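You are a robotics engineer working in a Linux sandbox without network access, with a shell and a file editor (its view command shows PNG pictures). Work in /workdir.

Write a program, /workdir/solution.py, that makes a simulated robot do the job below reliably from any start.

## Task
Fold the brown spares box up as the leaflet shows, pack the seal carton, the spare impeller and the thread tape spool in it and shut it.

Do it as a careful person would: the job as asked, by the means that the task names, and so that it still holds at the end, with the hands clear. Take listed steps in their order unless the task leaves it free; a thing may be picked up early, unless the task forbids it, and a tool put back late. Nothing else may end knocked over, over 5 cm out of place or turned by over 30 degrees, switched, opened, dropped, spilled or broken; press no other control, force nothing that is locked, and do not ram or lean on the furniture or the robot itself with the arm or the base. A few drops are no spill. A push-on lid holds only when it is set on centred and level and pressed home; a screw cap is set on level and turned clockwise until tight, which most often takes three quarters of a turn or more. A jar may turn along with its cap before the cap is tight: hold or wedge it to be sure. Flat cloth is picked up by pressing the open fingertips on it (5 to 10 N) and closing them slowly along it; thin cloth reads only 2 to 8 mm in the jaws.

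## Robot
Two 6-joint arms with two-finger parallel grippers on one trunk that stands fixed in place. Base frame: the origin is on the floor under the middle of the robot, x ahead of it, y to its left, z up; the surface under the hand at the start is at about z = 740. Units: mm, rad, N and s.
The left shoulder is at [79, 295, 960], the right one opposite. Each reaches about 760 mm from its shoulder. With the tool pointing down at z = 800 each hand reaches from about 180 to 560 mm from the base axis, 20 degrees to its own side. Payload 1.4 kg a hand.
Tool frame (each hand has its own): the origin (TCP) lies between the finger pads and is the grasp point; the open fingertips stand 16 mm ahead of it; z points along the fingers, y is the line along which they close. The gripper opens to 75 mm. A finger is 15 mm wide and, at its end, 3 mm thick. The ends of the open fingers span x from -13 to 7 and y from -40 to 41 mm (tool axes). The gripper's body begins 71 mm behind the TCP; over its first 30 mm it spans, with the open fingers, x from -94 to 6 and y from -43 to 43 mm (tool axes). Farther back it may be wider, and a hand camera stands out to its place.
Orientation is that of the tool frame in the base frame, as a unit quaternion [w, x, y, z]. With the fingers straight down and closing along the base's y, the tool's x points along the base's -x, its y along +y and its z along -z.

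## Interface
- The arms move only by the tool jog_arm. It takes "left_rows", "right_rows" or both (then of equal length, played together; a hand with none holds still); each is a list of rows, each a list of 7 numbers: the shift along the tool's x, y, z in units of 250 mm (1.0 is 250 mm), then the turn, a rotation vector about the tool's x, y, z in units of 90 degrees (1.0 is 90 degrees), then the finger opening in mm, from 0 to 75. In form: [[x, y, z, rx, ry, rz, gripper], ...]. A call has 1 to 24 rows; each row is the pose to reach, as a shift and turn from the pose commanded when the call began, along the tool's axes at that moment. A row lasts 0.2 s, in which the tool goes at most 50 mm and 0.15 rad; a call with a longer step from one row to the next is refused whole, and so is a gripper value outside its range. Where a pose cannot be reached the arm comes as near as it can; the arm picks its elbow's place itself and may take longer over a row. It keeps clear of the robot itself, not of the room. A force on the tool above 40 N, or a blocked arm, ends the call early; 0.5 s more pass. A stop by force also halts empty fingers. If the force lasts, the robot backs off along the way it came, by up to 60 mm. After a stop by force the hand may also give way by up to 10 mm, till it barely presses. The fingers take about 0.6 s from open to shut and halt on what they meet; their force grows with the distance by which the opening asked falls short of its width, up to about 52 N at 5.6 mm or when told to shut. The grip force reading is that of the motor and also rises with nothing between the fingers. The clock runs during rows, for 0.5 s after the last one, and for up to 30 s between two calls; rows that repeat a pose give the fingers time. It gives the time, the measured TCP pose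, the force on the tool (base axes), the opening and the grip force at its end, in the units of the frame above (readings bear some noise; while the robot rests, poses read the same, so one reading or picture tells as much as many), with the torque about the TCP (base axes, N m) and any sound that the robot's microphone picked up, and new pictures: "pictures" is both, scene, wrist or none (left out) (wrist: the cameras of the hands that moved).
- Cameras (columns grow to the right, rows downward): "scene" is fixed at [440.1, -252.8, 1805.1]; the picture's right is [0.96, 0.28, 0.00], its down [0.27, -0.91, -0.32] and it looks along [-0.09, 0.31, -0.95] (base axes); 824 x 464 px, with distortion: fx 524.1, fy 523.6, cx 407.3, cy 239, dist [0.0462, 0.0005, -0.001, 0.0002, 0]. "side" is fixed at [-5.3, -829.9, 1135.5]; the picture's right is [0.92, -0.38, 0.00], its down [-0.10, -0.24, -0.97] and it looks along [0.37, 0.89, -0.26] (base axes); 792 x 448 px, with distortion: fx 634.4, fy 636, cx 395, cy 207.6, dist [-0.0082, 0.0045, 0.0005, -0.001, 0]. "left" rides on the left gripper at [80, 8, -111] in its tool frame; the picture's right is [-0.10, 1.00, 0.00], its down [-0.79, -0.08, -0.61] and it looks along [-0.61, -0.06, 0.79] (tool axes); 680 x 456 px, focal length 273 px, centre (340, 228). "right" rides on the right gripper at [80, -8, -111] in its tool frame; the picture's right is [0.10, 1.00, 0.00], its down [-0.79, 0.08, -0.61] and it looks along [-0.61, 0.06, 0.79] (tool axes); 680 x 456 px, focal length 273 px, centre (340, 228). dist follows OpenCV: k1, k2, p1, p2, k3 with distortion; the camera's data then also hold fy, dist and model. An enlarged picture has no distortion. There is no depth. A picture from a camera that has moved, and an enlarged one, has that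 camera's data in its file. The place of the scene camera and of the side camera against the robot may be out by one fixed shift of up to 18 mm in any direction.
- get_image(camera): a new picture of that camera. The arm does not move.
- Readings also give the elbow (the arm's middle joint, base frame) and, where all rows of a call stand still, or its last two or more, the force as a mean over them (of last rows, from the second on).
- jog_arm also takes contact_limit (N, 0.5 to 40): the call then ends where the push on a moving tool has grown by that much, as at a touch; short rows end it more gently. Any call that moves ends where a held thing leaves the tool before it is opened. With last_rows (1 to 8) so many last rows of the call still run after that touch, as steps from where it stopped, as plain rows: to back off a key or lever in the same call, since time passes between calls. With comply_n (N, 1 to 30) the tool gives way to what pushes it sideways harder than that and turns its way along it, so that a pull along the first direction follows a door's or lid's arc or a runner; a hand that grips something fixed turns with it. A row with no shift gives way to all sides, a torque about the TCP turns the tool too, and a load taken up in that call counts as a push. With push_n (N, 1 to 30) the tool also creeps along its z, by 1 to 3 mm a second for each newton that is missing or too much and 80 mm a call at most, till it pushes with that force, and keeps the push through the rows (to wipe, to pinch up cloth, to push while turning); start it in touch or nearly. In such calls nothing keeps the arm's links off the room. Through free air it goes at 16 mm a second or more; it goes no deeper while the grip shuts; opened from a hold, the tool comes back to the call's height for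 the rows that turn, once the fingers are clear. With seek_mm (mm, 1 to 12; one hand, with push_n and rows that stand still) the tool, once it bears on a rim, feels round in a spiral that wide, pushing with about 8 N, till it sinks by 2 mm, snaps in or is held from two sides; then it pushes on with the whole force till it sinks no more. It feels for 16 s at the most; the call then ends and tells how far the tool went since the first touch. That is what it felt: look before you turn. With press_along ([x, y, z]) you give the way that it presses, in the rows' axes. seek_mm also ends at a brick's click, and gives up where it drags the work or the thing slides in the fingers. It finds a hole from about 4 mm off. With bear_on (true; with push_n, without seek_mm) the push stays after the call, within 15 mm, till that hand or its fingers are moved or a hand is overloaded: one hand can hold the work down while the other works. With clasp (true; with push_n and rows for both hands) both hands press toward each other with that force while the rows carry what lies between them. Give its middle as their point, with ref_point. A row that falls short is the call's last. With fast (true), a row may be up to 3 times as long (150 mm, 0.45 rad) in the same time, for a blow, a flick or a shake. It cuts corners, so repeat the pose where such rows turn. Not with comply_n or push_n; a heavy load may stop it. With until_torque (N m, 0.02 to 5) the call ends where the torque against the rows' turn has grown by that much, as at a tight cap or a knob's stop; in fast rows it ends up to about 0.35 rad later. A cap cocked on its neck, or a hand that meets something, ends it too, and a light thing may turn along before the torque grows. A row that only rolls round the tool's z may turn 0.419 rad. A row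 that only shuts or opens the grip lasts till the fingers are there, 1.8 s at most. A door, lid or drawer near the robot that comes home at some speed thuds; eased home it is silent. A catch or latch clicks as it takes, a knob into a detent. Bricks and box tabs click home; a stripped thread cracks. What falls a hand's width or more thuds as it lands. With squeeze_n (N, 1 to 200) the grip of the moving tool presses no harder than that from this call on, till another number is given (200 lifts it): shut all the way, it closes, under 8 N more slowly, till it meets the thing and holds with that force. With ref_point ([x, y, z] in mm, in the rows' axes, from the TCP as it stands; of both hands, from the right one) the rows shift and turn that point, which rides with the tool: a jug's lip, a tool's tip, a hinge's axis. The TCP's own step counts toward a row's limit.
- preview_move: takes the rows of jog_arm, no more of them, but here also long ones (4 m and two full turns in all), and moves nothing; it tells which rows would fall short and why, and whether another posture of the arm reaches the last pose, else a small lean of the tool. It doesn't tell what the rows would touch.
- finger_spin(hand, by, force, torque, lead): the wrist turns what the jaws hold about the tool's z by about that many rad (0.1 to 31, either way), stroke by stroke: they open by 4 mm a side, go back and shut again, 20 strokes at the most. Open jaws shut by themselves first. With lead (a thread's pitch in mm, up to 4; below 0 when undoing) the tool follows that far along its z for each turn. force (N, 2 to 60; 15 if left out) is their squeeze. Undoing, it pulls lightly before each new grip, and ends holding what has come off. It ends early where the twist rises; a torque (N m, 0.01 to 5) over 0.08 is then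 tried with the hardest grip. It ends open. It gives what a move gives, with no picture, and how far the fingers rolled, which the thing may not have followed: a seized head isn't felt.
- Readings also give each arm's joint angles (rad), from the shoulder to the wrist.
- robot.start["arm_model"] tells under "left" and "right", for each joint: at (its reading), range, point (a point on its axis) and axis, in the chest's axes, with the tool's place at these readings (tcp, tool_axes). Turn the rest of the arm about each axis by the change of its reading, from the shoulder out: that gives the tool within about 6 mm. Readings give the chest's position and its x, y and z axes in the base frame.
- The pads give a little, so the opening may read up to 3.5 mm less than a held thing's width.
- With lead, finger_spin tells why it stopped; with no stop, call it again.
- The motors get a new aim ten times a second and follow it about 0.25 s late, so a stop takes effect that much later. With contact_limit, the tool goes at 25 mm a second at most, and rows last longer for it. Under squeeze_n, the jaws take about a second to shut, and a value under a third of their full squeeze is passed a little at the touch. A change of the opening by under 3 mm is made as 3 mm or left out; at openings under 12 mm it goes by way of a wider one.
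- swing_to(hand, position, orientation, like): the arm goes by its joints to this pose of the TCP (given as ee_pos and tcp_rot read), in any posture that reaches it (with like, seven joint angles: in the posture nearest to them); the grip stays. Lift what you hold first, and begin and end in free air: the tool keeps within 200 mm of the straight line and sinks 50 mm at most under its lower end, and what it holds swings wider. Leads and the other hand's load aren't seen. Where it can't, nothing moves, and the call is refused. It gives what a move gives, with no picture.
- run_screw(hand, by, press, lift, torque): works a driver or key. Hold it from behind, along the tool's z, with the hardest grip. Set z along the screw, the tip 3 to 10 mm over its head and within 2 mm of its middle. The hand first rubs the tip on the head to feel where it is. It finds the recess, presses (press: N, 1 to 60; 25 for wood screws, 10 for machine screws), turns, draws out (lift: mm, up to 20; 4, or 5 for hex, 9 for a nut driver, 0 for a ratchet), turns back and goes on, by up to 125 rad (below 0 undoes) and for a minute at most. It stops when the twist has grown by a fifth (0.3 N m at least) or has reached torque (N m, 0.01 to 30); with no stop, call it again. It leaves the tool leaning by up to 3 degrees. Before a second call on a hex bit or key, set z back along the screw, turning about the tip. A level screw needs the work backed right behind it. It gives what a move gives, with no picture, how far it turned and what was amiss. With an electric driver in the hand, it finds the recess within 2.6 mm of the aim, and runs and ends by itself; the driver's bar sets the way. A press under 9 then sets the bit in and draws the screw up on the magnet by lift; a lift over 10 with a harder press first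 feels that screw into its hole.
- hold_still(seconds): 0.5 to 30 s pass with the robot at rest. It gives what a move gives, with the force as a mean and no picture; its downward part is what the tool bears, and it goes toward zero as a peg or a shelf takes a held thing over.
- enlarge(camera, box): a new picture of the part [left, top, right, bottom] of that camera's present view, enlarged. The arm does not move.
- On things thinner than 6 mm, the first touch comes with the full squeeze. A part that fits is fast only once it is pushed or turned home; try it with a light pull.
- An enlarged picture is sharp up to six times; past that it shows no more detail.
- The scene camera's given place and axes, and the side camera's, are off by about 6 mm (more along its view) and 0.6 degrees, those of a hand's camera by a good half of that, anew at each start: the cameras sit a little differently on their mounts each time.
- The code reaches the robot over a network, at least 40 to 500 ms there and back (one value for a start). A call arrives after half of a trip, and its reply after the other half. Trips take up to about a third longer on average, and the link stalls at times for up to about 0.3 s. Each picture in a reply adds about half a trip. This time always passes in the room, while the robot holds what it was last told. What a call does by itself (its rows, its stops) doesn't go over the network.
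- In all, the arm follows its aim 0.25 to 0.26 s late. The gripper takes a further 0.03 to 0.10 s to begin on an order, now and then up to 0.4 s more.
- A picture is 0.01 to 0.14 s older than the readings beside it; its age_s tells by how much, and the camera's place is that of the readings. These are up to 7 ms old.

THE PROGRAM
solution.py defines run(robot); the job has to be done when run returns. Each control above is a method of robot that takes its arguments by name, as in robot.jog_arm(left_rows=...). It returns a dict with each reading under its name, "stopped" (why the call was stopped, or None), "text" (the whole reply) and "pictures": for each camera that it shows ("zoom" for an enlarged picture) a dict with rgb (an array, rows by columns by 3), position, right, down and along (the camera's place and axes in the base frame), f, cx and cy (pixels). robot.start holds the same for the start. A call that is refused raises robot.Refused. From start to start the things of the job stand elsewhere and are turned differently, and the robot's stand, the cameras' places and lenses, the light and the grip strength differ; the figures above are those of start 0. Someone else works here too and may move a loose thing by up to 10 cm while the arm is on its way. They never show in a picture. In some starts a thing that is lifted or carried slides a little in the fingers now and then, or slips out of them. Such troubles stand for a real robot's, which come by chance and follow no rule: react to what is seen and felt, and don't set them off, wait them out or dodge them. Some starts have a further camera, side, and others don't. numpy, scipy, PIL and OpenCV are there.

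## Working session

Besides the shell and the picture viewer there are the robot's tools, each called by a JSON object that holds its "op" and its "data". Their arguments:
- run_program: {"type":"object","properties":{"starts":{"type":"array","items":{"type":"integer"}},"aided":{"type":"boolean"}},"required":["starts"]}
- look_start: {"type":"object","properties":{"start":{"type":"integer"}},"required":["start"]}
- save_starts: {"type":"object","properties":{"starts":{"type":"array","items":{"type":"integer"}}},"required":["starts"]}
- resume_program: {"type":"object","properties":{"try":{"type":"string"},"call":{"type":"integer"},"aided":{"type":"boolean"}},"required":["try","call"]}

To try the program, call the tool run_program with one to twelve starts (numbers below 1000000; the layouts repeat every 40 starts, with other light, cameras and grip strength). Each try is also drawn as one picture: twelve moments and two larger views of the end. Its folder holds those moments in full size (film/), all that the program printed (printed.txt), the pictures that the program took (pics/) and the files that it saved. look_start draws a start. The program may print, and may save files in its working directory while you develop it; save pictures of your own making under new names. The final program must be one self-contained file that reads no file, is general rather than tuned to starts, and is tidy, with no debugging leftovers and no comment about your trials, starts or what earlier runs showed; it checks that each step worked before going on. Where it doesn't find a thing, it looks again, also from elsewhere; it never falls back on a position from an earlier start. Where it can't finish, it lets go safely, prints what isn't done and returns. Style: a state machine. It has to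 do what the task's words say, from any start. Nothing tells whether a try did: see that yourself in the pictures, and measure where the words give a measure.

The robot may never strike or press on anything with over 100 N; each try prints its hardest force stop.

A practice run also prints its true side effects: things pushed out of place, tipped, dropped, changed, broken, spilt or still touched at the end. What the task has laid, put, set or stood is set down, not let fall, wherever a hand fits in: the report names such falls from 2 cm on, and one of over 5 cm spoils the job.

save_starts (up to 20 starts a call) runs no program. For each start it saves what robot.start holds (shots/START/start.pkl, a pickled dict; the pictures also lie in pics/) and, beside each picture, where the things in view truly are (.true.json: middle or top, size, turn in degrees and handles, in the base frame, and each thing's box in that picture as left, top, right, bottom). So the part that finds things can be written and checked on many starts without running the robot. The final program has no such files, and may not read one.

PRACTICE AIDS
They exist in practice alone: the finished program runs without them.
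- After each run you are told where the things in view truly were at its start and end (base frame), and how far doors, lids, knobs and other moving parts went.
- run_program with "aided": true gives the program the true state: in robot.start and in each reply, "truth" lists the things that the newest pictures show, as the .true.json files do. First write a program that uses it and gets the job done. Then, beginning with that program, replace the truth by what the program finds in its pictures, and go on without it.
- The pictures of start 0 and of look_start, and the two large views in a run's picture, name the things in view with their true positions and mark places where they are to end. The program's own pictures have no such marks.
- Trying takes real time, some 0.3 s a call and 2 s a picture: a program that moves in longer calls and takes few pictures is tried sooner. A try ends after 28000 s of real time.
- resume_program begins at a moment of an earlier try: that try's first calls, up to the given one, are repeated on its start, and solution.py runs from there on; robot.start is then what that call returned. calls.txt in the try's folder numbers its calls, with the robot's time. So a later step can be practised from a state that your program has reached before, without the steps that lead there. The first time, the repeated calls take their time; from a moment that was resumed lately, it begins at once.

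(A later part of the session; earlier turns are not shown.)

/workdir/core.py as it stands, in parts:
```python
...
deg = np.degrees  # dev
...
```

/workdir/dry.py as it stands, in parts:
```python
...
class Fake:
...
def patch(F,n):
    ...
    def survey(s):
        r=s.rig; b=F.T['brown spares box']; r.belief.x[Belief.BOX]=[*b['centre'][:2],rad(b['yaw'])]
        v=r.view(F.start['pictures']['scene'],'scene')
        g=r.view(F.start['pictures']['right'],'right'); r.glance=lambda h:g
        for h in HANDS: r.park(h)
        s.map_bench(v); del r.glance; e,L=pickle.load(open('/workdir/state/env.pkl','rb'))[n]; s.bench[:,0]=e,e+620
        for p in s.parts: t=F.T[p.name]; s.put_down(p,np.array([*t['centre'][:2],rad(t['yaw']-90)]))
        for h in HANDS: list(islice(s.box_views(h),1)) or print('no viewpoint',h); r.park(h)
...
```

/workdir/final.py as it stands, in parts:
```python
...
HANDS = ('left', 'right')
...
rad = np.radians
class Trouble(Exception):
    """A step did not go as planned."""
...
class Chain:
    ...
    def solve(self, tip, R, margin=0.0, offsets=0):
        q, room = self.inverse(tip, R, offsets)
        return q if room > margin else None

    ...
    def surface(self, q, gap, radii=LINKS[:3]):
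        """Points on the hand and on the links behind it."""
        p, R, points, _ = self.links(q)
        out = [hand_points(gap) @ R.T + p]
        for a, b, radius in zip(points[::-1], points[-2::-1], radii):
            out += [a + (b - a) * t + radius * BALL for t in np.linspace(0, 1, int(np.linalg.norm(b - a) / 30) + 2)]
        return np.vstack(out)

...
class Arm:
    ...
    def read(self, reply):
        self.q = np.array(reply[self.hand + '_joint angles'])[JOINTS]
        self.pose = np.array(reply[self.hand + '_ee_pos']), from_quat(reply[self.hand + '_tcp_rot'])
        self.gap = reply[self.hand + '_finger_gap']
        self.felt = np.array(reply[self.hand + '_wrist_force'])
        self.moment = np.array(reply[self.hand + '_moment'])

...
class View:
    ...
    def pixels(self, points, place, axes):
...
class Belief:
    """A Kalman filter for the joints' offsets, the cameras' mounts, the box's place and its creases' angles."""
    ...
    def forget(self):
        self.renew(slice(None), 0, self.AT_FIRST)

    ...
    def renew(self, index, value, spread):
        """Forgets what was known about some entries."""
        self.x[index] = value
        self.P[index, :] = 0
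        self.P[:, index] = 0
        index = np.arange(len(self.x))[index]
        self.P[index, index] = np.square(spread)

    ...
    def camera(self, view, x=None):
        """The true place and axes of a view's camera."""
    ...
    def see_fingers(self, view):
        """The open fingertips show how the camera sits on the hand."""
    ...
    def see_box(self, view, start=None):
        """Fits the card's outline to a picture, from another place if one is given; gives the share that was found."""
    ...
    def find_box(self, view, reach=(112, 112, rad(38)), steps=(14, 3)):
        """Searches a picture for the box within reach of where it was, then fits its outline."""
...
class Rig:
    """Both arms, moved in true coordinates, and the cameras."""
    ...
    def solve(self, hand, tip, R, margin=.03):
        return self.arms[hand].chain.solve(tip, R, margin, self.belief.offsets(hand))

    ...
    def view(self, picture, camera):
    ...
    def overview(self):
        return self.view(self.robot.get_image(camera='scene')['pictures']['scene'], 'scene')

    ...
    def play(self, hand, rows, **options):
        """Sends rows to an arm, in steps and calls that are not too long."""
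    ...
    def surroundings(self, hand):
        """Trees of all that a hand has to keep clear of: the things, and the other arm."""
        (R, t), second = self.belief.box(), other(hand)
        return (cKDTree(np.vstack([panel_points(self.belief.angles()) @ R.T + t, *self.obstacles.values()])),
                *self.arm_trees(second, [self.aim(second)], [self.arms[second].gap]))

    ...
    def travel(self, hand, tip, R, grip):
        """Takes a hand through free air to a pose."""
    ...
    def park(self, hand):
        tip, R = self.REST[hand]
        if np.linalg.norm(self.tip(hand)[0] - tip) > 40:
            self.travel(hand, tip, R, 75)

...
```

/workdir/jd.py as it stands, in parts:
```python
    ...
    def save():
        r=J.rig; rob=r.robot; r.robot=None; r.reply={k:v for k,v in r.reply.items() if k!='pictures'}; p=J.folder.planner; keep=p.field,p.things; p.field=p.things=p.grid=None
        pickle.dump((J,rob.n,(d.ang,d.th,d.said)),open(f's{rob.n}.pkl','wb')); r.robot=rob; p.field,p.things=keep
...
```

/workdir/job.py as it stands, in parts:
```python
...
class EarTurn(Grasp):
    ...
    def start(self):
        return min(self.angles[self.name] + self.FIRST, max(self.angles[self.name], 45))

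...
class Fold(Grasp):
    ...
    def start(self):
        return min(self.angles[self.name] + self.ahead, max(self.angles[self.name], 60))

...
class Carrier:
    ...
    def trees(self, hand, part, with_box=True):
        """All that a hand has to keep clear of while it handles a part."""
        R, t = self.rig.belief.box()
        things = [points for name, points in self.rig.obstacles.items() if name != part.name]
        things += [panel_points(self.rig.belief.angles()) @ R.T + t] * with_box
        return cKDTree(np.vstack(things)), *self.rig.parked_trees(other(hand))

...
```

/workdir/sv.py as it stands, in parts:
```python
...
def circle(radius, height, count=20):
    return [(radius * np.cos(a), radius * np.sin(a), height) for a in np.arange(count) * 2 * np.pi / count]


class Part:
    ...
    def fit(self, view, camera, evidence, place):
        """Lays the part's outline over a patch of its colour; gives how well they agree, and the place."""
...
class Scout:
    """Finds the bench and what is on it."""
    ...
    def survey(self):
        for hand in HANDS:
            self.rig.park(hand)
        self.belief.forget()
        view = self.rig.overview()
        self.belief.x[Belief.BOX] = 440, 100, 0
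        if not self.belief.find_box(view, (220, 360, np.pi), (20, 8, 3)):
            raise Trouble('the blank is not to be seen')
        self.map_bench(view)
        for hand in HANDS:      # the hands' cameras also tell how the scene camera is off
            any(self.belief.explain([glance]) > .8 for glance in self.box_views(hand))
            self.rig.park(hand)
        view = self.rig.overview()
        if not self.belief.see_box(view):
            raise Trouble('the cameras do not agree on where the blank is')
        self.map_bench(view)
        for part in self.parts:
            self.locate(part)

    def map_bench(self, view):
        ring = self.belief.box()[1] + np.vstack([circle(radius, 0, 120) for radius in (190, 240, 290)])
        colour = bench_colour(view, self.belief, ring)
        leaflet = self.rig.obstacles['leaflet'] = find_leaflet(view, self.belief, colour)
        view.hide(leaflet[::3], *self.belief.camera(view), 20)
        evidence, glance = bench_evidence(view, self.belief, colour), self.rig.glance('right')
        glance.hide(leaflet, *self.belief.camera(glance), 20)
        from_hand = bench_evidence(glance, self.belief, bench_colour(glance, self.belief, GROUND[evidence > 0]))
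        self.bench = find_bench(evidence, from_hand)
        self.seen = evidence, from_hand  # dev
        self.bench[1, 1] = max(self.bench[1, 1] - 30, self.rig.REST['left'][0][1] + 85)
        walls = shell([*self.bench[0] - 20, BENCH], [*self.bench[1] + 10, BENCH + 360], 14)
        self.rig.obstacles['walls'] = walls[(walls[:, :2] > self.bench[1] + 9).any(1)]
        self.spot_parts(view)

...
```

```bash
cd /workdir && python - <<'EOF'
s=open('sv.py').read()
old=s[s.index("        self.belief.forget()\n        view = self.rig.overview()\n        self.belief.x[Belief.BOX] = 440"):s.index("        for hand in HANDS:      # the hands' cameras also tell")]
new='''        self.belief.forget()
        self.belief.x[Belief.BOX] = 440, 100, 0
        if not any(self.belief.find_box(view, (220, 360, np.pi), (20, 8, 3)) for view in self.first_views()):
            raise Trouble('the blank is not to be seen')
        for hand in HANDS:
            self.rig.park(hand)
        self.map_bench(self.rig.overview())
'''
s=s.replace(old,new)
s=s.replace('''    def map_bench(self, view):
''','''    def first_views(self):
        """The scene picture; as the hands may hide the blank in it, more with them elsewhere, and their own pictures."""
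        yield self.rig.overview()
        for ahead, inward in ((50, 250), (50, 100)):
            for hand in HANDS:
                tip, R = self.rig.REST[hand]
                self.rig.travel(hand, tip + (ahead, -inward * np.sign(tip[1]), 25), R, 75)
            yield self.rig.overview()
            yield from map(self.rig.glance, HANDS)

    def map_bench(self, view):
''',1)
open('sv.py','w').write(s)
EOF
cat > t388.py <<'EOF'
from dry import *
from multiprocessing import Pool
def one(n):
    F=Fake(n); out=[n]; T=F.T['brown spares box']
    # hand-camera search from the start poses
    for h in HANDS:
        rig=Rig(F); b=rig.belief; b.forget(); b.x[Belief.BOX]=440,100,0
        v=rig.view(F.start['pictures'][h],h); b.see_fingers(v); b.renew(Belief.PLAY[h],0,[.002,.003,.003,.004,.004,.004])
        r=b.find_box(v,(220,360,np.pi),(20,8,3)); x=b.x[Belief.BOX]
        out.append(f"{h[0]} {r:.2f}"+(f" err {np.linalg.norm(x[:2]-T['centre'][:2]):.0f} {(deg(x[2])-T['yaw']+180)%360-180:.0f}" if r else ''))
    # room on the way, with the leaflet and walls mapped
    if n<40:
        rig=Rig(F); s=Scout(rig); rig.belief.x[Belief.BOX]=[*T['centre'][:2],rad(T['yaw'])]
        v=rig.view(F.start['pictures']['scene'],'scene'); g=rig.view(F.start['pictures']['right'],'right'); rig.glance=lambda h:g
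        for h in HANDS: rig.park(h)
        s.map_bench(v); trees={h:rig.surroundings(h)[0] for h in HANDS}; known=dict(rig.obstacles); rig.obstacles.clear()
        rig.overview=lambda:None; least=[1e9]; play=rig.play
        def pl(h,rows,**k):
            ch=rig.arms[h].chain
            for p,R,gr in rows:
                q=ch.solve(p+16*R[:,2],R,-.03); least[0]=min(least[0],trees[h].query(ch.surface(q,75))[0].min())
            return play(h,rows,**k)
        rig.play=pl
        try:
            list(s.first_views())
            for h in HANDS: rig.park(h)
            out.append(f'room {least[0]:.0f}')
        except Exception as e: out.append(repr(e))
    return out
with Pool(8) as p:
    for o in p.map(one,list(range(40))+[328,344,387]): print(*o)
EOF
time python t388.py
```

```text
0 l 1.00 err 6 3 r 0.00 room 221
1 l 1.00 err 16 1 r 0.00 room 212
2 l 0.00 r 0.00 room 116
3 l 1.00 err 4 -3 r 1.00 err 27 -3 room 222
4 l 1.00 err 9 -0 r 0.00 room 178
5 l 1.00 err 8 -2 r 1.00 err 3 3 room 112
6 l 1.00 err 3 -1 r 0.99 err 38 -4 room 229
7 l 1.00 err 15 -3 r 0.00 room 126
8 l 1.00 err 9 1 r 1.00 err 27 -3 room 219
9 l 0.99 err 7 -1 r 0.99 err 26 3 room 96
10 l 1.00 err 9 3 r 0.99 err 8 -3 room 80
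11 l 1.00 err 15 3 r 1.00 err 8 1 room 219
12 l 1.00 err 21 -2 r 1.00 err 13 3 room 224
13 l 1.00 err 11 -2 r 1.00 err 8 2 room 92
14 l 1.00 err 16 -0 r 1.00 err 10 -2 room 126
15 l 1.00 err 4 -2 r 1.00 err 3 0 room 150
16 l 1.00 err 8 -6 r 1.00 err 73 6 room 198
17 l 1.00 err 5 -0 r 1.00 err 14 -2 room 224
18 l 1.00 err 5 0 r 0.00 room 223
19 l 1.00 err 11 2 r 0.00 room 158
20 l 1.00 err 14 1 r 0.99 err 11 -2 room 120
21 l 1.00 err 6 1 r 0.99 err 6 0 room 200
22 l 1.00 err 10 2 r 0.00 room 104
23 l 1.00 err 8 -0 r 0.99 err 15 -4 room 234
24 l 0.00 r 0.00 room 221
25 l 1.00 err 7 0 r 1.00 err 7 2 room 226
26 l 1.00 err 6 3 r 0.00 room 82
27 l 1.00 err 7 1 r 0.00 room 219
28 l 1.00 err 19 -3 r 1.00 err 10 -0 room 164
29 l 0.99 err 5 -1 r 1.00 err 13 0 room 174
30 l 1.00 err 5 1 r 1.00 err 2 0 room 236
31 l 1.00 err 17 -5 r 1.00 err 3 1 room 162
32 l 0.99 err 5 -2 r 1.00 err 17 3 room 144
33 l 0.00 r 0.00 room 102
34 l 0.99 err 8 0 r 1.00 err 7 1 room 140
35 l 0.00 r 0.00 room 219
36 l 0.99 err 8 -2 r 0.00 room 223
37 l 1.00 err 12 -3 r 0.00 room 146
38 l 1.00 err 28 0 r 0.74 err 126 -179 room 178
39 l 1.00 err 11 -3 r 0.00 room 210
328 l 1.00 err 5 0 r 0.00
344 l 0.00 r 0.00
387 l 1.00 err 7 1 r 1.00 err 9 -2
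real	2m17.238s
user	4m27.734s
sys	0m3.214s
```

```bash
cd /workdir && cat > t389.py <<'EOF'
from dry import *
import cv2
from PIL import Image
F=Fake(387); rig=Rig(F); s=Scout(rig); b=rig.belief; T=F.T['brown spares box']
g=rig.view(F.start['pictures']['right'],'right'); v0=rig.view(F.start['pictures']['scene'],'scene')
b.forget(); b.x[Belief.BOX]=440,100,0
print('start pose',b.find_box(v0,(220,360,np.pi),(20,8,3)),b.x[Belief.BOX][:2],deg(b.x[Belief.BOX][2]))
for h in HANDS: rig.arms[h].q = rig.arms[h].chain.solve(*rig.REST[h])
j=json.load(open('runs/135_start387/pics/008_scene.json'))
rgb=np.array(Image.open('runs/135_start387/pics/008_scene.png').convert('RGB'))
v=rig.view({**j,'rgb':rgb},'scene')
print('parked',b.see_box(v))
rig.glance=lambda h:g
s.map_bench(v); print(s.bench,[(p.name,p.place) for p in s.parts]); L=rig.obstacles['leaflet']; print(L.min(0),L.max(0))
for k,t in F.T.items(): print(k,t['centre'],t['size'],t['yaw'])
im=rgb.copy()
for u,w in v.pixels(L,*b.camera(v)): cv2.circle(im,(int(u),int(w)),1,(255,0,255),-1)
for (u,w),gg in zip(v.fit[1],v.fit[2]): cv2.circle(im,(int(u),int(w)),1,(0,255,0) if gg else (255,0,0),-1)
Image.fromarray(im).resize((1236,696)).save('m.png')
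EOF
python t389.py
```

```text
start pose 0.9968454258675079 [358.8 288.9] -18.79409564522948
parked 0.9947916666666666
[[ 196. -332.]
 [ 816.  818.]] [('spare impeller', array([428.3, -53.1,   0. ])), ('seal carton', array([331.9, -25.6,  -1. ])), ('thread tape spool', None)]
[565.1 -83.1 740. ] [ 786.4  349.5 1005. ]
brown spares box [356.0, 301.0, 741.0] [173.0, 133.0, 3.0] -19.0
seal carton [328.0, -12.0, 752.0] [55.0, 40.0, 24.0] 31.0Traceback (most recent call last):
  File "/workdir/t389.py", line 15, in <module>
    for k,t in F.T.items(): print(k,t['centre'],t['size'],t['yaw'])
                                    ~^^^^^^^^^^
KeyError: 'centre'
```

```bash
cd /workdir && python - <<'EOF'
s=open('sv.py').read()
old='''        self.belief.forget()
        self.belief.x[Belief.BOX] = 440, 100, 0
        if not any(self.belief.find_box(view, (220, 360, np.pi), (20, 8, 3)) for view in self.first_views()):
'''
new='''        if not any(self.shows_blank(view) for view in self.first_views()):
'''
assert old in s
s=s.replace(old,new)
s=s.replace('''    def map_bench(self, view):
''','''    def shows_blank(self, view):
        """Searches the whole bench afresh; most of the outline has to fit, as much of it also fits end for end."""
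        self.belief.forget()
        self.belief.x[Belief.BOX] = 440, 100, 0
        return self.belief.find_box(view, (220, 360, np.pi), (20, 8, 3)) > .85

    def map_bench(self, view):
''',1)
open('sv.py','w').write(s)
EOF
python build.py s; diff cand_135.py solution.py; python -m pyflakes solution.py 2>/dev/null; cp solution.py cand_136.py
cat > t390.py <<'EOF'
from dry import *
for n in (387,5,16,0):
    F=Fake(n); T=F.T['brown spares box']; rig=Rig(F); s=Scout(rig); out=[n]
    for h in ('scene',*HANDS):
        v=rig.view(F.start['pictures'][h],h); r=s.shows_blank(v); x=rig.belief.x[Belief.BOX]
        out.append(f"{h} {r}"+(f" err {np.linalg.norm(x[:2]-T['centre'][:2]):.0f} {(deg(x[2])-T['yaw']+180)%360-180:.0f}" if r else ''))
    print(*out)
EOF
python t390.py
```

```text
2868 lines
1121,1124c1121
<         self.belief.forget()
<         view = self.rig.overview()
<         self.belief.x[Belief.BOX] = 440, 100, 0
<         if not self.belief.find_box(view, (220, 360, np.pi), (20, 8, 3)):
---
>         if not any(self.shows_blank(view) for view in self.first_views()):
1126c1123,1125
<         self.map_bench(view)
---
>         for hand in HANDS:
>             self.rig.park(hand)
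>         self.map_bench(self.rig.overview())
1135a1135,1150
> 
>     def first_views(self):
>         """The scene picture; as the hands may hide the blank in it, more with them elsewhere, and their own pictures."""
>         yield self.rig.overview()
>         for ahead, inward in ((50, 250), (50, 100)):
>             for hand in HANDS:
>                 tip, R = self.rig.REST[hand]
>                 self.rig.travel(hand, tip + (ahead, -inward * np.sign(tip[1]), 25), R, 75)
>             yield self.rig.overview()
>             yield from map(self.rig.glance, HANDS)
> 
>     def shows_blank(self, view):
>         """Searches the whole bench afresh; most of the outline has to fit, as much of it also fits end for end."""
>         self.belief.forget()
>         self.belief.x[Belief.BOX] = 440, 100, 0
>         return self.belief.find_box(view, (220, 360, np.pi), (20, 8, 3)) > .85
387 scene True err 12 0 left True err 9 1 right True err 6 -2
5 scene True err 15 -0 left True err 10 -2 right True err 3 3
16 scene True err 15 0 left True err 6 -6 right False
0 scene True err 12 0 left True err 3 3 right False
```

{"op": "run_program", "data": {"starts": [387,390,391,392,393,394,395,396,397,398,399], "aided": false}}

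```text
start 387: the program ran to its end; ended at 5628 s after 2165 calls; force stops 0; side effects: none; picture: runs/137_start387/film.png
truly, at the start (base frame, mm): brown spares box middle [356.0, 301.0, 741.0], turned -19.0 degrees; seal carton middle [328.0, -12.0, 752.0], turned 31.0 degrees; brown spares box inside top [357.0, 302.0, 743.0], turned -19.0 degrees; spare impeller middle [425.0, -43.0, 751.0], turned -162.0 degrees; thread tape spool middle [535.0, 109.0, 749.0], turned 55.0 degrees; brown spares box inner wall middle [305.0, 154.0, 741.0], turned to -0.0 degrees (shut 90.0, open 0.0); brown spares box front wall middle [325.0, 212.0, 741.0], turned to -0.0 degrees (shut 90.0, open 0.0); brown spares box wall top middle [315.0, 183.0, 741.0], turned to -0.0 degrees (shut 90.0, open 0.0); brown spares box left front ear middle [218.0, 251.0, 741.0], turned to -0.0 degrees (shut 90.0, open 0.0); brown spares box left side middle [248.0, 338.0, 741.0], turned to -0.0 degrees (shut 90.0, open 0.0); brown spares box right front ear middle [434.0, 176.0, 741.0], turned to -0.0 degrees (shut 90.0, open 0.0); brown spares box back wall middle [387.0, 390.0, 741.0], turned to -0.0 degrees (shut 90.0, open 0.0); brown spares box right side middle [464.0, 263.0, 741.0], turned to -0.0 degrees (shut 90.0, open 0.0); brown spares box left back ear middle [279.0, 426.0, 741.0], turned to 0.0 degrees (shut 90.0, open 0.0); brown spares box right back ear middle [494.0, 351.0, 741.0], turned to 0.0 degrees (shut 90.0, open 0.0); brown spares box lid middle [416.0, 474.0, 741.0], turned to -0.0 degrees (shut 90.0, open 0.0)
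truly, at the end (base frame, mm): brown spares box middle [356.0, 301.0, 741.0], turned -19.0 degrees; seal carton middle [328.0, -12.0, 752.0], turned 31.0 degrees; brown spares box inside top [357.0, 302.0, 743.0], turned -19.0 degrees; spare impeller middle [425.0, -43.0, 751.0], turned -162.0 degrees; thread tape spool middle [535.0, 109.0, 749.0], turned 55.0 degrees; brown spares box left back ear middle [279.0, 426.0, 741.0], turned to 0.0 degrees (shut 90.0, open 0.0); brown spares box left lid wing middle [320.0, 510.0, 741.0], turned to 0.0 degrees (shut 90.0, open 0.0); brown spares box left side middle [248.0, 338.0, 741.0], turned to -0.0 degrees (shut 90.0, open 0.0); brown spares box back wall middle [387.0, 390.0, 741.0], turned to -0.0 degrees (shut 90.0, open 0.0); brown spares box lid middle [416.0, 474.0, 741.0], turned to -0.0 degrees (shut 90.0, open 0.0); brown spares box left front ear middle [218.0, 251.0, 741.0], turned to -0.0 degrees (shut 90.0, open 0.0); brown spares box lid flap middle [444.0, 554.0, 741.0], turned to -0.0 degrees (shut 90.0, open 0.0); brown spares box front wall middle [325.0, 212.0, 741.0], turned to -0.0 degrees (shut 90.0, open 0.0); brown spares box right back ear middle [494.0, 351.0, 741.0], turned to 0.0 degrees (shut 90.0, open 0.0); brown spares box right lid wing middle [514.0, 443.0, 741.0], turned to 0.0 degrees (shut 90.0, open 0.0); brown spares box wall top middle [315.0, 183.0, 741.0], turned to -0.0 degrees (shut 90.0, open 0.0)
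truly, parts that move: brown spares box inner wall turns from 90 (shut) to 0 (open) degrees: -0 at the start, -0 to -0 on the way, -0 at the end; brown spares box front wall turns from 90 (shut) to 0 (open) degrees: -0 at the start, -0 to -0 on the way, -0 at the end; brown spares box wall top turns from 90 (shut) to 0 (open) degrees: -0 at the start, -0 to -0 on the way, -0 at the end; brown spares box left front ear turns from 90 (shut) to 0 (open) degrees: -0 at the start, -0 to -0 on the way, -0 at the end; brown spares box left side turns from 90 (shut) to 0 (open) degrees: -0 at the start, -0 to -0 on the way, -0 at the end; brown spares box right front ear turns from 90 (shut) to 0 (open) degrees: -0 at the start, -0 to -0 on the way, -0 at the end; brown spares box back wall turns from 90 (shut) to 0 (open) degrees: -0 at the start, -0 to -0 on the way, -0 at the end; brown spares box right side turns from 90 (shut) to 0 (open) degrees: -0 at the start, -0 to -0 on the way, -0 at the end
While finding the blank and the parts: the thread tape spool is not to be seen.
While finding the blank and the parts: the thread tape spool is not to be seen.
While finding the blank and the parts: the thread tape spool is not to be seen.
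While finding the blank and the parts: the thread tape spool is not to be seen.
While finding the blank and the parts: the thread tape spool is not to be seen.
While finding the blank and the parts: the thread tape spool is not to be seen.
While finding the blank and the parts: the thread tape spool is not to be seen.
While finding the blank and the parts: the thread tape spool is not to be seen.
While finding the blank and the parts: the thread tape spool is not to be seen.
While finding the blank and the parts: the thread tape spool is not to be seen.
While finding the blank and the parts: the thread tape spool is not to be seen.
While finding the blank and the parts: the thread tape spool is not to be seen.
While finding the blank and the parts: the thread tape spool is not to be seen.
While finding the blank and the parts: the thread tape spool is not to be seen.
While finding the blank and the parts: the thread tape spool is not to be seen.
While finding the blank and the parts: the thread tape spool is not to be seen.
While finding the blank and the parts: the thread tape spool is not to be seen.
While finding the blank and the parts: the thread tape spool is not to be seen.
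While finding the blank and the parts: the thread tape spool is not to be seen.
While finding the blank and the parts: the thread tape spool is not to be seen.
Not done: finding the blank and the parts; standing the sides up; turning the back ears in; turning the front ears in; rolling the front wall over the ears; raising the back wall; folding the wings and the flap; packing the parts; shutting the lid

start 390: the program ran to its end; ended at 1749 s after 692 calls; force stops 0; side effects: none; picture: runs/137_start390/film.png
truly, at the start (base frame, mm): brown spares box middle [515.0, 197.0, 741.0], turned -156.0 degrees; seal carton middle [398.0, -28.0, 752.0], turned 117.0 degrees; brown spares box inside top [516.0, 196.0, 743.0], turned -156.0 degrees; spare impeller middle [440.0, -151.0, 751.0], turned -142.0 degrees; thread tape spool middle [747.0, -69.0, 749.0], turned 166.0 degrees; brown spares box right side middle [411.0, 151.0, 741.0], turned to -0.0 degrees (shut 90.0, open 0.0); brown spares box right front ear middle [374.0, 236.0, 741.0], turned to -0.0 degrees (shut 90.0, open 0.0); brown spares box right back ear middle [449.0, 67.0, 741.0], turned to 0.0 degrees (shut 90.0, open 0.0); brown spares box right lid wing middle [497.0, -14.0, 741.0], turned to 0.0 degrees (shut 90.0, open 0.0); brown spares box front wall middle [477.0, 284.0, 741.0], turned to -0.0 degrees (shut 90.0, open 0.0); brown spares box back wall middle [554.0, 111.0, 741.0], turned to -0.0 degrees (shut 90.0, open 0.0); brown spares box wall top middle [465.0, 312.0, 741.0], turned to -0.0 degrees (shut 90.0, open 0.0); brown spares box inner wall middle [452.0, 340.0, 741.0], turned to -0.0 degrees (shut 90.0, open 0.0); brown spares box lid middle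 [590.0, 30.0, 741.0], turned to -0.0 degrees (shut 90.0, open 0.0); brown spares box lid flap middle [624.0, -47.0, 741.0], turned to -0.0 degrees (shut 90.0, open 0.0); brown spares box left side middle [620.0, 244.0, 741.0], turned to -0.0 degrees (shut 90.0, open 0.0)
truly, at the end (base frame, mm): brown spares box middle [454.0, 34.0, 741.0], turned -152.0 degrees; seal carton middle [496.0, 68.0, 755.0], turned 118.0 degrees; brown spares box inside top [455.0, 32.0, 743.0], turned -152.0 degrees; spare impeller middle [463.0, 20.0, 754.0], turned 142.0 degrees; thread tape spool middle [408.0, 25.0, 752.0], turned 87.0 degrees; brown spares box wall top middle [424.0, 90.0, 797.0], turned to 80.4 degrees (shut 90.0, open 0.0); brown spares box front wall middle [422.0, 93.0, 769.0], turned to 89.6 degrees (shut 90.0, open 0.0); brown spares box left front ear middle [474.0, 117.0, 769.0], turned to 89.6 degrees (shut 90.0, open 0.0); brown spares box inner wall middle [426.0, 87.0, 771.0], turned to 98.8 degrees (shut 90.0, open 0.0)
truly, parts that move: brown spares box right side turns from 90 (shut) to 0 (open) degrees: -0 at the start, -0 to 146 on the way, 89.7 at the end; brown spares box right front ear turns from 90 (shut) to 0 (open) degrees: -0 at the start, -22.2 to 148.1 on the way, 89.6 at the end; brown spares box right back ear turns from 90 (shut) to 0 (open) degrees: 0 at the start, -22.5 to 147.3 on the way, 89.5 at the end; brown spares box right lid wing turns from 90 (shut) to 0 (open) degrees: 0 at the start, 0 to 148.5 on the way, 88.2 at the end; brown spares box front wall turns from 90 (shut) to 0 (open) degrees: -0 at the start, -1.7 to 90.6 on the way, 89.6 at the end; brown spares box back wall turns from 90 (shut) to 0 (open)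 degrees: -0 at the start, -1.2 to 90.4 on the way, 87.8 at the end; brown spares box wall top turns from 90 (shut) to 0 (open) degrees: -0 at the start, -1.3 to 98 on the way, 80.4 at the end; brown spares box inner wall turns from 90 (shut) to 0 (open) degrees: -0 at the start, -0.5 to 110 on the way, 98.8 at the end
The box is folded, packed and shut.

start 391: the program ran to its end; ended at 1802 s after 693 calls; force stops 0; side effects: none; picture: runs/137_start391/film.png
truly, at the start (base frame, mm): brown spares box middle [516.0, 100.0, 741.0], turned 34.0 degrees; seal carton middle [406.0, -158.0, 752.0], turned -45.0 degrees; brown spares box inside top [515.0, 102.0, 743.0], turned 34.0 degrees; spare impeller middle [485.0, -219.0, 751.0], turned -169.0 degrees; thread tape spool middle [742.0, -187.0, 749.0], turned 93.0 degrees; brown spares box left back ear middle [370.0, 114.0, 741.0], turned to 0.0 degrees (shut 90.0, open 0.0); brown spares box left lid wing middle [327.0, 199.0, 741.0], turned to 0.0 degrees (shut 90.0, open 0.0); brown spares box left side middle [421.0, 37.0, 741.0], turned to -0.0 degrees (shut 90.0, open 0.0); brown spares box lid middle [414.0, 253.0, 741.0], turned to -0.0 degrees (shut 90.0, open 0.0); brown spares box back wall middle [464.0, 179.0, 741.0], turned to -0.0 degrees (shut 90.0, open 0.0); brown spares box lid flap middle [368.0, 323.0, 741.0], turned to 0.0 degrees (shut 90.0, open 0.0); brown spares box left front ear middle [472.0, -40.0, 741.0], turned to -0.0 degrees (shut 90.0, open 0.0); brown spares box right lid wing middle [498.0, 312.0, 741.0], turned to 0.0 degrees (shut 90.0, open 0.0); brown spares box right back ear middle [560.0, 240.0, 741.0], turned to 0.0 degrees (shut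 90.0, open 0.0); brown spares box front wall middle [568.0, 22.0, 741.0], turned to -0.0 degrees (shut 90.0, open 0.0); brown spares box right side middle [611.0, 163.0, 741.0], turned to -0.0 degrees (shut 90.0, open 0.0)
truly, at the end (base frame, mm): brown spares box middle [483.0, 175.0, 741.0], turned 11.0 degrees; seal carton middle [434.0, 156.0, 755.0], turned -82.0 degrees; brown spares box inside top [483.0, 177.0, 743.0], turned 11.0 degrees; spare impeller middle [474.0, 203.0, 754.0], turned -156.0 degrees; thread tape spool middle [526.0, 171.0, 752.0], turned -177.0 degrees; brown spares box left back ear middle [415.0, 226.0, 769.0], turned to 89.5 degrees (shut 90.0, open 0.0); brown spares box back wall middle [470.0, 242.0, 769.0], turned to 87.8 degrees (shut 90.0, open 0.0); brown spares box left lid wing middle [402.0, 164.0, 774.0], turned to 88.8 degrees (shut 90.0, open 0.0); brown spares box left side middle [398.0, 158.0, 769.0], turned to 89.7 degrees (shut 90.0, open 0.0); brown spares box lid middle [482.0, 182.0, 794.0], turned to 94.5 degrees (shut 90.0, open 0.0); brown spares box right back ear middle [527.0, 249.0, 769.0], turned to 89.5 degrees (shut 90.0, open 0.0); brown spares box left front ear middle [440.0, 102.0, 769.0], turned to 89.6 degrees (shut 90.0, open 0.0); brown spares box right lid wing middle [563.0, 196.0, 774.0], turned to 88.3 degrees (shut 90.0, open 0.0); brown spares box wall top middle [496.0, 113.0, 797.0], turned to 78.6 degrees (shut 90.0, open 0.0); brown spares box right side middle [568.0, 192.0, 769.0], turned to 89.7 degrees (shut 90.0, open 0.0); brown spares box lid flap middle [494.0, 121.0, 769.0], turned to 85.4 degrees (shut 90.0, open 0.0)
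truly, parts that move: brown spares box left back ear turns from 90 (shut) to 0 (open) degrees: 0 at the start, -21 to 147.6 on the way, 89.5 at the end; brown spares box left lid wing turns from 90 (shut) to 0 (open) degrees: 0 at the start, 0 to 149.2 on the way, 88.8 at the end; brown spares box left side turns from 90 (shut) to 0 (open) degrees: -0 at the start, -0 to 145.4 on the way, 89.7 at the end; brown spares box lid turns from 90 (shut) to 0 (open) degrees: -0 at the start, -5.9 to 94.5 on the way, 94.5 at the end; brown spares box back wall turns from 90 (shut) to 0 (open) degrees: -0 at the start, -1.1 to 90.4 on the way, 87.8 at the end; brown spares box lid flap turns from 90 (shut) to 0 (open) degrees: 0 at the start, 0 to 122 on the way, 85.4 at the end; brown spares box left front ear turns from 90 (shut) to 0 (open) degrees: -0 at the start, -20.8 to 148.1 on the way, 89.6 at the end; brown spares box right lid wing turns from 90 (shut) to 0 (open) degrees: 0 at the start, 0 to 148.6 on the way, 88.3 at the end
The box is folded, packed and shut.

start 392: the program ran to its end; ended at 1751 s after 694 calls; force stops 0; side effects: none; picture: runs/137_start392/film.png
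truly, at the start (base frame, mm): brown spares box middle [368.0, 140.0, 741.0], turned -153.0 degrees; seal carton middle [254.0, -113.0, 752.0], turned 16.0 degrees; brown spares box inside top [369.0, 138.0, 743.0], turned -153.0 degrees; spare impeller middle [467.0, -233.0, 751.0], turned -27.0 degrees; thread tape spool middle [358.0, -181.0, 749.0], turned 152.0 degrees; brown spares box right side middle [267.0, 88.0, 741.0], turned to -0.0 degrees (shut 90.0, open 0.0); brown spares box right back ear middle [309.0, 5.0, 741.0], turned to 0.0 degrees (shut 90.0, open 0.0); brown spares box back wall middle [411.0, 56.0, 741.0], turned to -0.0 degrees (shut 90.0, open 0.0); brown spares box right front ear middle [225.0, 171.0, 741.0], turned to -0.0 degrees (shut 90.0, open 0.0); brown spares box front wall middle [326.0, 224.0, 741.0], turned to -0.0 degrees (shut 90.0, open 0.0); brown spares box wall top middle [312.0, 251.0, 741.0], turned to -0.0 degrees (shut 90.0, open 0.0); brown spares box right lid wing middle [361.0, -73.0, 741.0], turned to 0.0 degrees (shut 90.0, open 0.0); brown spares box left side middle [470.0, 191.0, 741.0], turned to -0.0 degrees (shut 90.0, open 0.0); brown spares box inner wall middle [298.0, 278.0, 741.0], turned to -0.0 degrees (shut 90.0, open 0.0); brown spares box lid middle [451.0, -24.0, 741.0], turned to -0.0 degrees (shut 90.0, open 0.0); brown spares box left back ear middle [512.0, 109.0, 741.0], turned to 0.0 degrees (shut 90.0, open 0.0)
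truly, at the end (base frame, mm): brown spares box middle [411.0, -39.0, 741.0], turned -22.0 degrees; seal carton middle [357.0, -28.0, 755.0], turned 67.0 degrees; brown spares box inside top [411.0, -37.0, 743.0], turned -22.0 degrees; spare impeller middle [422.0, -16.0, 754.0], turned -51.0 degrees; thread tape spool middle [446.0, -70.0, 752.0], turned 126.0 degrees; brown spares box wall top middle [387.0, -98.0, 797.0], turned to 79.6 degrees (shut 90.0, open 0.0); brown spares box front wall middle [386.0, -101.0, 769.0], turned to 89.6 degrees (shut 90.0, open 0.0)
truly, parts that move: brown spares box right side turns from 90 (shut) to 0 (open) degrees: -0 at the start, -0 to 147.3 on the way, 89.6 at the end; brown spares box right back ear turns from 90 (shut) to 0 (open) degrees: 0 at the start, -26.3 to 147.3 on the way, 90 at the end; brown spares box back wall turns from 90 (shut) to 0 (open) degrees: -0 at the start, -1 to 90.4 on the way, 89.7 at the end; brown spares box right front ear turns from 90 (shut) to 0 (open) degrees: -0 at the start, -26 to 147.5 on the way, 89.6 at the end; brown spares box front wall turns from 90 (shut) to 0 (open) degrees: -0 at the start, -1.9 to 90.5 on the way, 89.6 at the end; brown spares box wall top turns from 90 (shut) to 0 (open) degrees: -0 at the start, -2.2 to 97.8 on the way, 79.6 at the end; brown spares box right lid wing turns from 90 (shut) to 0 (open) degrees: 0 at the start, 0 to 150 on the way, 88.6 at the end; brown spares box left side turns from 90 (shut) to 0 (open) degrees: -0 at the start, -0 to 148.2 on the way, 89.7 at the end
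While packing the parts: the seal carton has been moved.
The box is folded, packed and shut.

start 393: the program ran to its end; ended at 1500 s after 612 calls; force stops 0; side effects: none; picture: runs/137_start393/film.png
truly, at the start (base frame, mm): brown spares box middle [479.0, 44.0, 741.0], turned 12.0 degrees; seal carton middle [344.0, -324.0, 752.0], turned -89.0 degrees; brown spares box inside top [478.0, 45.0, 743.0], turned 12.0 degrees; spare impeller middle [305.0, -170.0, 751.0], turned -68.0 degrees; thread tape spool middle [520.0, -201.0, 749.0], turned 76.0 degrees; brown spares box left back ear middle [348.0, 110.0, 741.0], turned to 0.0 degrees (shut 90.0, open 0.0); brown spares box left side middle [367.0, 19.0, 741.0], turned to -0.0 degrees (shut 90.0, open 0.0); brown spares box left lid wing middle [339.0, 204.0, 741.0], turned to 0.0 degrees (shut 90.0, open 0.0); brown spares box left front ear middle [387.0, -71.0, 741.0], turned to -0.0 degrees (shut 90.0, open 0.0); brown spares box back wall middle [459.0, 136.0, 741.0], turned to -0.0 degrees (shut 90.0, open 0.0); brown spares box lid middle [440.0, 223.0, 741.0], turned to -0.0 degrees (shut 90.0, open 0.0); brown spares box front wall middle [499.0, -48.0, 741.0], turned to -0.0 degrees (shut 90.0, open 0.0); brown spares box inner wall middle [512.0, -108.0, 741.0], turned to -0.0 degrees (shut 90.0, open 0.0); brown spares box wall top middle [505.0, -79.0, 741.0], turned to -0.0 degrees (shut 90.0, open 0.0); brown spares box lid flap middle [422.0, 305.0, 741.0], turned to -0.0 degrees (shut 90.0, open 0.0); brown spares box right back ear middle [570.0, 158.0, 741.0], turned to 0.0 degrees (shut 90.0, open 0.0)
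truly, at the end (base frame, mm): brown spares box middle [391.0, -5.0, 741.0], turned -17.0 degrees; seal carton middle [336.0, 0.0, 755.0], turned -109.0 degrees; brown spares box inside top [391.0, -3.0, 743.0], turned -17.0 degrees; spare impeller middle [395.0, 23.0, 754.0], turned -82.0 degrees; thread tape spool middle [435.0, -32.0, 752.0], turned -47.0 degrees; brown spares box left back ear middle [355.0, 73.0, 769.0], turned to 89.6 degrees (shut 90.0, open 0.0)
truly, parts that move: brown spares box left back ear turns from 90 (shut) to 0 (open) degrees: 0 at the start, -22 to 147.8 on the way, 89.6 at the end; brown spares box left side turns from 90 (shut) to 0 (open) degrees: -0 at the start, -0 to 145.8 on the way, 89.7 at the end; brown spares box left lid wing turns from 90 (shut) to 0 (open) degrees: 0 at the start, 0 to 148 on the way, 88.1 at the end; brown spares box left front ear turns from 90 (shut) to 0 (open) degrees: -0 at the start, -21.8 to 147.8 on the way, 89.6 at the end; brown spares box back wall turns from 90 (shut) to 0 (open) degrees: -0 at the start, -1.3 to 90.4 on the way, 89.1 at the end; brown spares box lid turns from 90 (shut) to 0 (open) degrees: -0 at the start, -3.5 to 94 on the way, 94 at the end; brown spares box front wall turns from 90 (shut) to 0 (open) degrees: -0 at the start, -1.1 to 90.5 on the way, 89.6 at the end; brown spares box inner wall turns from 90 (shut) to 0 (open) degrees: -0 at the start, -0.1 to 110.2 on the way, 100.4 at the end
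While packing the parts: the seal carton has slipped out of the fingers.
The box is folded, packed and shut.

start 394: the program ran to its end; ended at 1646 s after 611 calls; force stops 0; side effects: none; picture: runs/137_start394/film.png
truly, at the start (base frame, mm): brown spares box middle [499.0, 176.0, 741.0], turned -167.0 degrees; seal carton middle [339.0, -192.0, 752.0], turned -75.0 degrees; brown spares box inside top [500.0, 175.0, 743.0], turned -167.0 degrees; spare impeller middle [602.0, -216.0, 751.0], turned -63.0 degrees; thread tape spool middle [447.0, -262.0, 749.0], turned -169.0 degrees; brown spares box right side middle [388.0, 151.0, 741.0], turned to -0.0 degrees (shut 90.0, open 0.0); brown spares box right back ear middle [408.0, 61.0, 741.0], turned to 0.0 degrees (shut 90.0, open 0.0); brown spares box right front ear middle [368.0, 242.0, 741.0], turned to -0.0 degrees (shut 90.0, open 0.0); brown spares box right lid wing middle [440.0, -28.0, 741.0], turned to 0.0 degrees (shut 90.0, open 0.0); brown spares box back wall middle [520.0, 84.0, 741.0], turned to -0.0 degrees (shut 90.0, open 0.0); brown spares box front wall middle [479.0, 268.0, 741.0], turned to -0.0 degrees (shut 90.0, open 0.0); brown spares box wall top middle [472.0, 298.0, 741.0], turned to -0.0 degrees (shut 90.0, open 0.0); brown spares box lid middle [540.0, -2.0, 741.0], turned to -0.0 degrees (shut 90.0, open 0.0); brown spares box inner wall middle [465.0, 328.0, 741.0], turned to -0.0 degrees (shut 90.0, open 0.0); brown spares box left side middle [611.0, 201.0, 741.0], turned to -0.0 degrees (shut 90.0, open 0.0); brown spares box lid flap middle [558.0, -85.0, 741.0], turned to -0.0 degrees (shut 90.0, open 0.0)
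truly, at the end (base frame, mm): brown spares box middle [400.0, -11.0, 741.0], turned -17.0 degrees; seal carton middle [343.0, -6.0, 755.0], turned -107.0 degrees; brown spares box inside top [400.0, -9.0, 743.0], turned -17.0 degrees; spare impeller middle [399.0, 12.0, 754.0], turned -18.0 degrees; thread tape spool middle [439.0, -35.0, 752.0], turned -109.0 degrees; brown spares box left back ear middle [364.0, 67.0, 769.0], turned to 89.5 degrees (shut 90.0, open 0.0)
truly, parts that move: brown spares box right side turns from 90 (shut) to 0 (open) degrees: -0 at the start, -0 to 147.9 on the way, 89.5 at the end; brown spares box right back ear turns from 90 (shut) to 0 (open) degrees: 0 at the start, -27.8 to 148.1 on the way, 90 at the end; brown spares box right front ear turns from 90 (shut) to 0 (open) degrees: -0 at the start, -27.8 to 147.4 on the way, 89.6 at the end; brown spares box right lid wing turns from 90 (shut) to 0 (open) degrees: 0 at the start, 0 to 150 on the way, 89.4 at the end; brown spares box back wall turns from 90 (shut) to 0 (open) degrees: -0 at the start, -1.1 to 90.4 on the way, 87.8 at the end; brown spares box front wall turns from 90 (shut) to 0 (open) degrees: -0 at the start, -0.5 to 90.5 on the way, 89.6 at the end; brown spares box wall top turns from 90 (shut) to 0 (open) degrees: -0 at the start, -1.9 to 97.3 on the way, 80.2 at the end; brown spares box lid turns from 90 (shut) to 0 (open) degrees: -0 at the start, -2.8 to 94.3 on the way, 94.3 at the end
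The box is folded, packed and shut.

start 395: the program ran to its end; ended at 1953 s after 717 calls; force stops 0; side effects: none; picture: runs/137_start395/film.png
truly, at the start (base frame, mm): brown spares box middle [484.0, 274.0, 741.0], turned 49.0 degrees; seal carton middle [416.0, -35.0, 752.0], turned -28.0 degrees; brown spares box inside top [483.0, 275.0, 743.0], turned 49.0 degrees; spare impeller middle [607.0, -60.0, 751.0], turned -7.0 degrees; thread tape spool middle [617.0, 40.0, 749.0], turned 120.0 degrees; brown spares box left back ear middle [339.0, 250.0, 741.0], turned to 0.0 degrees (shut 90.0, open 0.0); brown spares box back wall middle [413.0, 336.0, 741.0], turned to -0.0 degrees (shut 90.0, open 0.0); brown spares box left lid wing middle [277.0, 320.0, 741.0], turned to 0.0 degrees (shut 90.0, open 0.0); brown spares box lid middle [346.0, 395.0, 741.0], turned to -0.0 degrees (shut 90.0, open 0.0); brown spares box left side middle [409.0, 188.0, 741.0], turned to -0.0 degrees (shut 90.0, open 0.0); brown spares box lid flap middle [283.0, 451.0, 741.0], turned to -0.0 degrees (shut 90.0, open 0.0); brown spares box right back ear middle [490.0, 421.0, 741.0], turned to 0.0 degrees (shut 90.0, open 0.0); brown spares box right lid wing middle [412.0, 474.0, 741.0], turned to 0.0 degrees (shut 90.0, open 0.0); brown spares box left front ear middle [478.0, 127.0, 741.0], turned to -0.0 degrees (shut 90.0, open 0.0); brown spares box right side middle [559.0, 360.0, 741.0], turned to -0.0 degrees (shut 90.0, open 0.0); brown spares box front wall middle [555.0, 212.0, 741.0], turned to -0.0 degrees (shut 90.0, open 0.0)
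truly, at the end (base frame, mm): brown spares box middle [398.0, 32.0, 741.0], turned -8.0 degrees; seal carton middle [343.0, 27.0, 755.0], turned 81.0 degrees; brown spares box inside top [398.0, 33.0, 743.0], turned -8.0 degrees; spare impeller middle [393.0, 53.0, 754.0], turned 117.0 degrees; thread tape spool middle [434.0, 13.0, 752.0], turned -161.0 degrees; brown spares box left back ear middle [350.0, 102.0, 769.0], turned to 89.5 degrees (shut 90.0, open 0.0); brown spares box back wall middle [407.0, 99.0, 769.0], turned to 87.8 degrees (shut 90.0, open 0.0)
truly, parts that move: brown spares box left back ear turns from 90 (shut) to 0 (open) degrees: 0 at the start, -23 to 147.9 on the way, 89.5 at the end; brown spares box back wall turns from 90 (shut) to 0 (open) degrees: -0 at the start, -1.2 to 90.5 on the way, 87.8 at the end; brown spares box left lid wing turns from 90 (shut) to 0 (open) degrees: 0 at the start, 0 to 149.7 on the way, 89.1 at the end; brown spares box lid turns from 90 (shut) to 0 (open) degrees: -0 at the start, -2.6 to 94.4 on the way, 94.4 at the end; brown spares box left side turns from 90 (shut) to 0 (open) degrees: -0 at the start, -0 to 146.2 on the way, 89.7 at the end; brown spares box lid flap turns from 90 (shut) to 0 (open) degrees: -0 at the start, -0 to 118.5 on the way, 85.4 at the end; brown spares box right back ear turns from 90 (shut) to 0 (open) degrees: 0 at the start, -27.5 to 147.2 on the way, 89.5 at the end; brown spares box right lid wing turns from 90 (shut) to 0 (open) degrees: 0 at the start, 0 to 150.5 on the way, 88.6 at the end
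The box is folded, packed and shut.

start 396: the program ran to its end; ended at 1591 s after 676 calls; force stops 0; side effects: none; picture: runs/137_start396/film.png
truly, at the start (base frame, mm): brown spares box middle [487.0, 154.0, 741.0], turned 36.0 degrees; seal carton middle [619.0, -72.0, 752.0], turned 78.0 degrees; brown spares box inside top [486.0, 156.0, 743.0], turned 36.0 degrees; spare impeller middle [430.0, -106.0, 751.0], turned -66.0 degrees; thread tape spool middle [615.0, -206.0, 749.0], turned 60.0 degrees; brown spares box left back ear middle [340.0, 161.0, 741.0], turned to 0.0 degrees (shut 90.0, open 0.0); brown spares box left side middle [395.0, 87.0, 741.0], turned to 0.0 degrees (shut 90.0, open 0.0); brown spares box left lid wing middle [294.0, 244.0, 741.0], turned to 0.0 degrees (shut 90.0, open 0.0); brown spares box back wall middle [431.0, 230.0, 741.0], turned to -0.0 degrees (shut 90.0, open 0.0); brown spares box left front ear middle [450.0, 12.0, 741.0], turned to -0.0 degrees (shut 90.0, open 0.0); brown spares box lid middle [378.0, 302.0, 741.0], turned to -0.0 degrees (shut 90.0, open 0.0); brown spares box front wall middle [543.0, 78.0, 741.0], turned to -0.0 degrees (shut 90.0, open 0.0); brown spares box wall top middle [561.0, 54.0, 741.0], turned to -0.0 degrees (shut 90.0, open 0.0); brown spares box lid flap middle [328.0, 370.0, 741.0], turned to 0.0 degrees (shut 90.0, open 0.0); brown spares box inner wall middle [579.0, 29.0, 741.0], turned to -0.0 degrees (shut 90.0, open 0.0); brown spares box right back ear middle [524.0, 297.0, 741.0], turned to 0.0 degrees (shut 90.0, open 0.0)
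truly, at the end (base frame, mm): brown spares box middle [442.0, 221.0, 741.0], turned 18.0 degrees; seal carton middle [393.0, 195.0, 755.0], turned -74.0 degrees; brown spares box inside top [442.0, 223.0, 743.0], turned 18.0 degrees; spare impeller middle [426.0, 248.0, 754.0], turned 150.0 degrees; thread tape spool middle [489.0, 220.0, 752.0], turned 61.0 degrees; brown spares box back wall middle [422.0, 285.0, 769.0], turned to 88.7 degrees (shut 90.0, open 0.0); brown spares box right back ear middle [477.0, 299.0, 769.0], turned to 89.5 degrees (shut 90.0, open 0.0); brown spares box left lid wing middle [363.0, 200.0, 773.0], turned to 88.8 degrees (shut 90.0, open 0.0); brown spares box lid middle [440.0, 227.0, 793.0], turned to 94.4 degrees (shut 90.0, open 0.0); brown spares box left side middle [360.0, 194.0, 769.0], turned to 89.7 degrees (shut 90.0, open 0.0); brown spares box right lid wing middle [520.0, 251.0, 773.0], turned to 88.1 degrees (shut 90.0, open 0.0); brown spares box right side middle [525.0, 248.0, 769.0], turned to 89.7 degrees (shut 90.0, open 0.0); brown spares box wall top middle [462.0, 161.0, 797.0], turned to 79.8 degrees (shut 90.0, open 0.0); brown spares box left front ear middle [407.0, 143.0, 769.0], turned to 89.6 degrees (shut 90.0, open 0.0); brown spares box lid flap middle [459.0, 168.0, 767.0], turned to 85.5 degrees (shut 90.0, open 0.0); brown spares box inner wall middle [461.0, 164.0, 771.0], turned to 99.3 degrees (shut 90.0, open 0.0)
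truly, parts that move: brown spares box left back ear turns from 90 (shut) to 0 (open) degrees: 0 at the start, -21.5 to 147.8 on the way, 89.5 at the end; brown spares box left side turns from 90 (shut) to 0 (open) degrees: 0 at the start, 0 to 145.6 on the way, 89.7 at the end; brown spares box left lid wing turns from 90 (shut) to 0 (open) degrees: 0 at the start, 0 to 149 on the way, 88.8 at the end; brown spares box back wall turns from 90 (shut) to 0 (open) degrees: -0 at the start, -1.1 to 90.4 on the way, 88.7 at the end; brown spares box left front ear turns from 90 (shut) to 0 (open) degrees: -0 at the start, -21.2 to 147.9 on the way, 89.6 at the end; brown spares box lid turns from 90 (shut) to 0 (open) degrees: -0 at the start, -4.1 to 94.4 on the way, 94.4 at the end; brown spares box front wall turns from 90 (shut) to 0 (open) degrees: -0 at the start, -2.4 to 90.4 on the way, 89.6 at the end; brown spares box wall top turns from 90 (shut) to 0 (open) degrees: -0 at the start, -1.2 to 97.6 on the way, 79.8 at the end
The box is folded, packed and shut.

start 397: the program ran to its end; ended at 1526 s after 604 calls; force stops 0; side effects: none; picture: runs/137_start397/film.png
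truly, at the start (base frame, mm): brown spares box middle [450.0, 50.0, 741.0], turned 27.0 degrees; seal carton middle [604.0, -244.0, 752.0], turned 80.0 degrees; brown spares box inside top [449.0, 51.0, 743.0], turned 27.0 degrees; spare impeller middle [487.0, -196.0, 751.0], turned -57.0 degrees; thread tape spool middle [328.0, -241.0, 749.0], turned -134.0 degrees; brown spares box left back ear middle [306.0, 80.0, 741.0], turned to 0.0 degrees (shut 90.0, open 0.0); brown spares box left side middle [348.0, -2.0, 741.0], turned to -0.0 degrees (shut 90.0, open 0.0); brown spares box left lid wing middle [274.0, 168.0, 741.0], turned to 0.0 degrees (shut 90.0, open 0.0); brown spares box back wall middle [407.0, 134.0, 741.0], turned to -0.0 degrees (shut 90.0, open 0.0); brown spares box left front ear middle [391.0, -85.0, 741.0], turned to -0.0 degrees (shut 90.0, open 0.0); brown spares box lid middle [366.0, 213.0, 741.0], turned to -0.0 degrees (shut 90.0, open 0.0); brown spares box front wall middle [493.0, -34.0, 741.0], turned to -0.0 degrees (shut 90.0, open 0.0); brown spares box lid flap middle [327.0, 288.0, 741.0], turned to -0.0 degrees (shut 90.0, open 0.0); brown spares box wall top middle [507.0, -61.0, 741.0], turned to -0.0 degrees (shut 90.0, open 0.0); brown spares box right back ear middle [509.0, 184.0, 741.0], turned to 0.0 degrees (shut 90.0, open 0.0); brown spares box right lid wing middle [456.0, 262.0, 741.0], turned to 0.0 degrees (shut 90.0, open 0.0)
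truly, at the end (base frame, mm): brown spares box middle [407.0, 46.0, 741.0], turned -159.0 degrees; seal carton middle [453.0, 78.0, 755.0], turned 111.0 degrees; brown spares box inside top [408.0, 44.0, 743.0], turned -159.0 degrees; spare impeller middle [422.0, 20.0, 754.0], turned 54.0 degrees; thread tape spool middle [362.0, 44.0, 752.0], turned -81.0 degrees; brown spares box wall top middle [384.0, 105.0, 797.0], turned to 78.8 degrees (shut 90.0, open 0.0); brown spares box front wall middle [383.0, 108.0, 769.0], turned to 89.6 degrees (shut 90.0, open 0.0); brown spares box inner wall middle [385.0, 102.0, 771.0], turned to 100.3 degrees (shut 90.0, open 0.0); brown spares box right front ear middle [331.0, 84.0, 769.0], turned to 89.6 degrees (shut 90.0, open 0.0); brown spares box left front ear middle [437.0, 126.0, 769.0], turned to 89.6 degrees (shut 90.0, open 0.0); brown spares box lid flap middle [387.0, 97.0, 768.0], turned to 85.2 degrees (shut 90.0, open 0.0)
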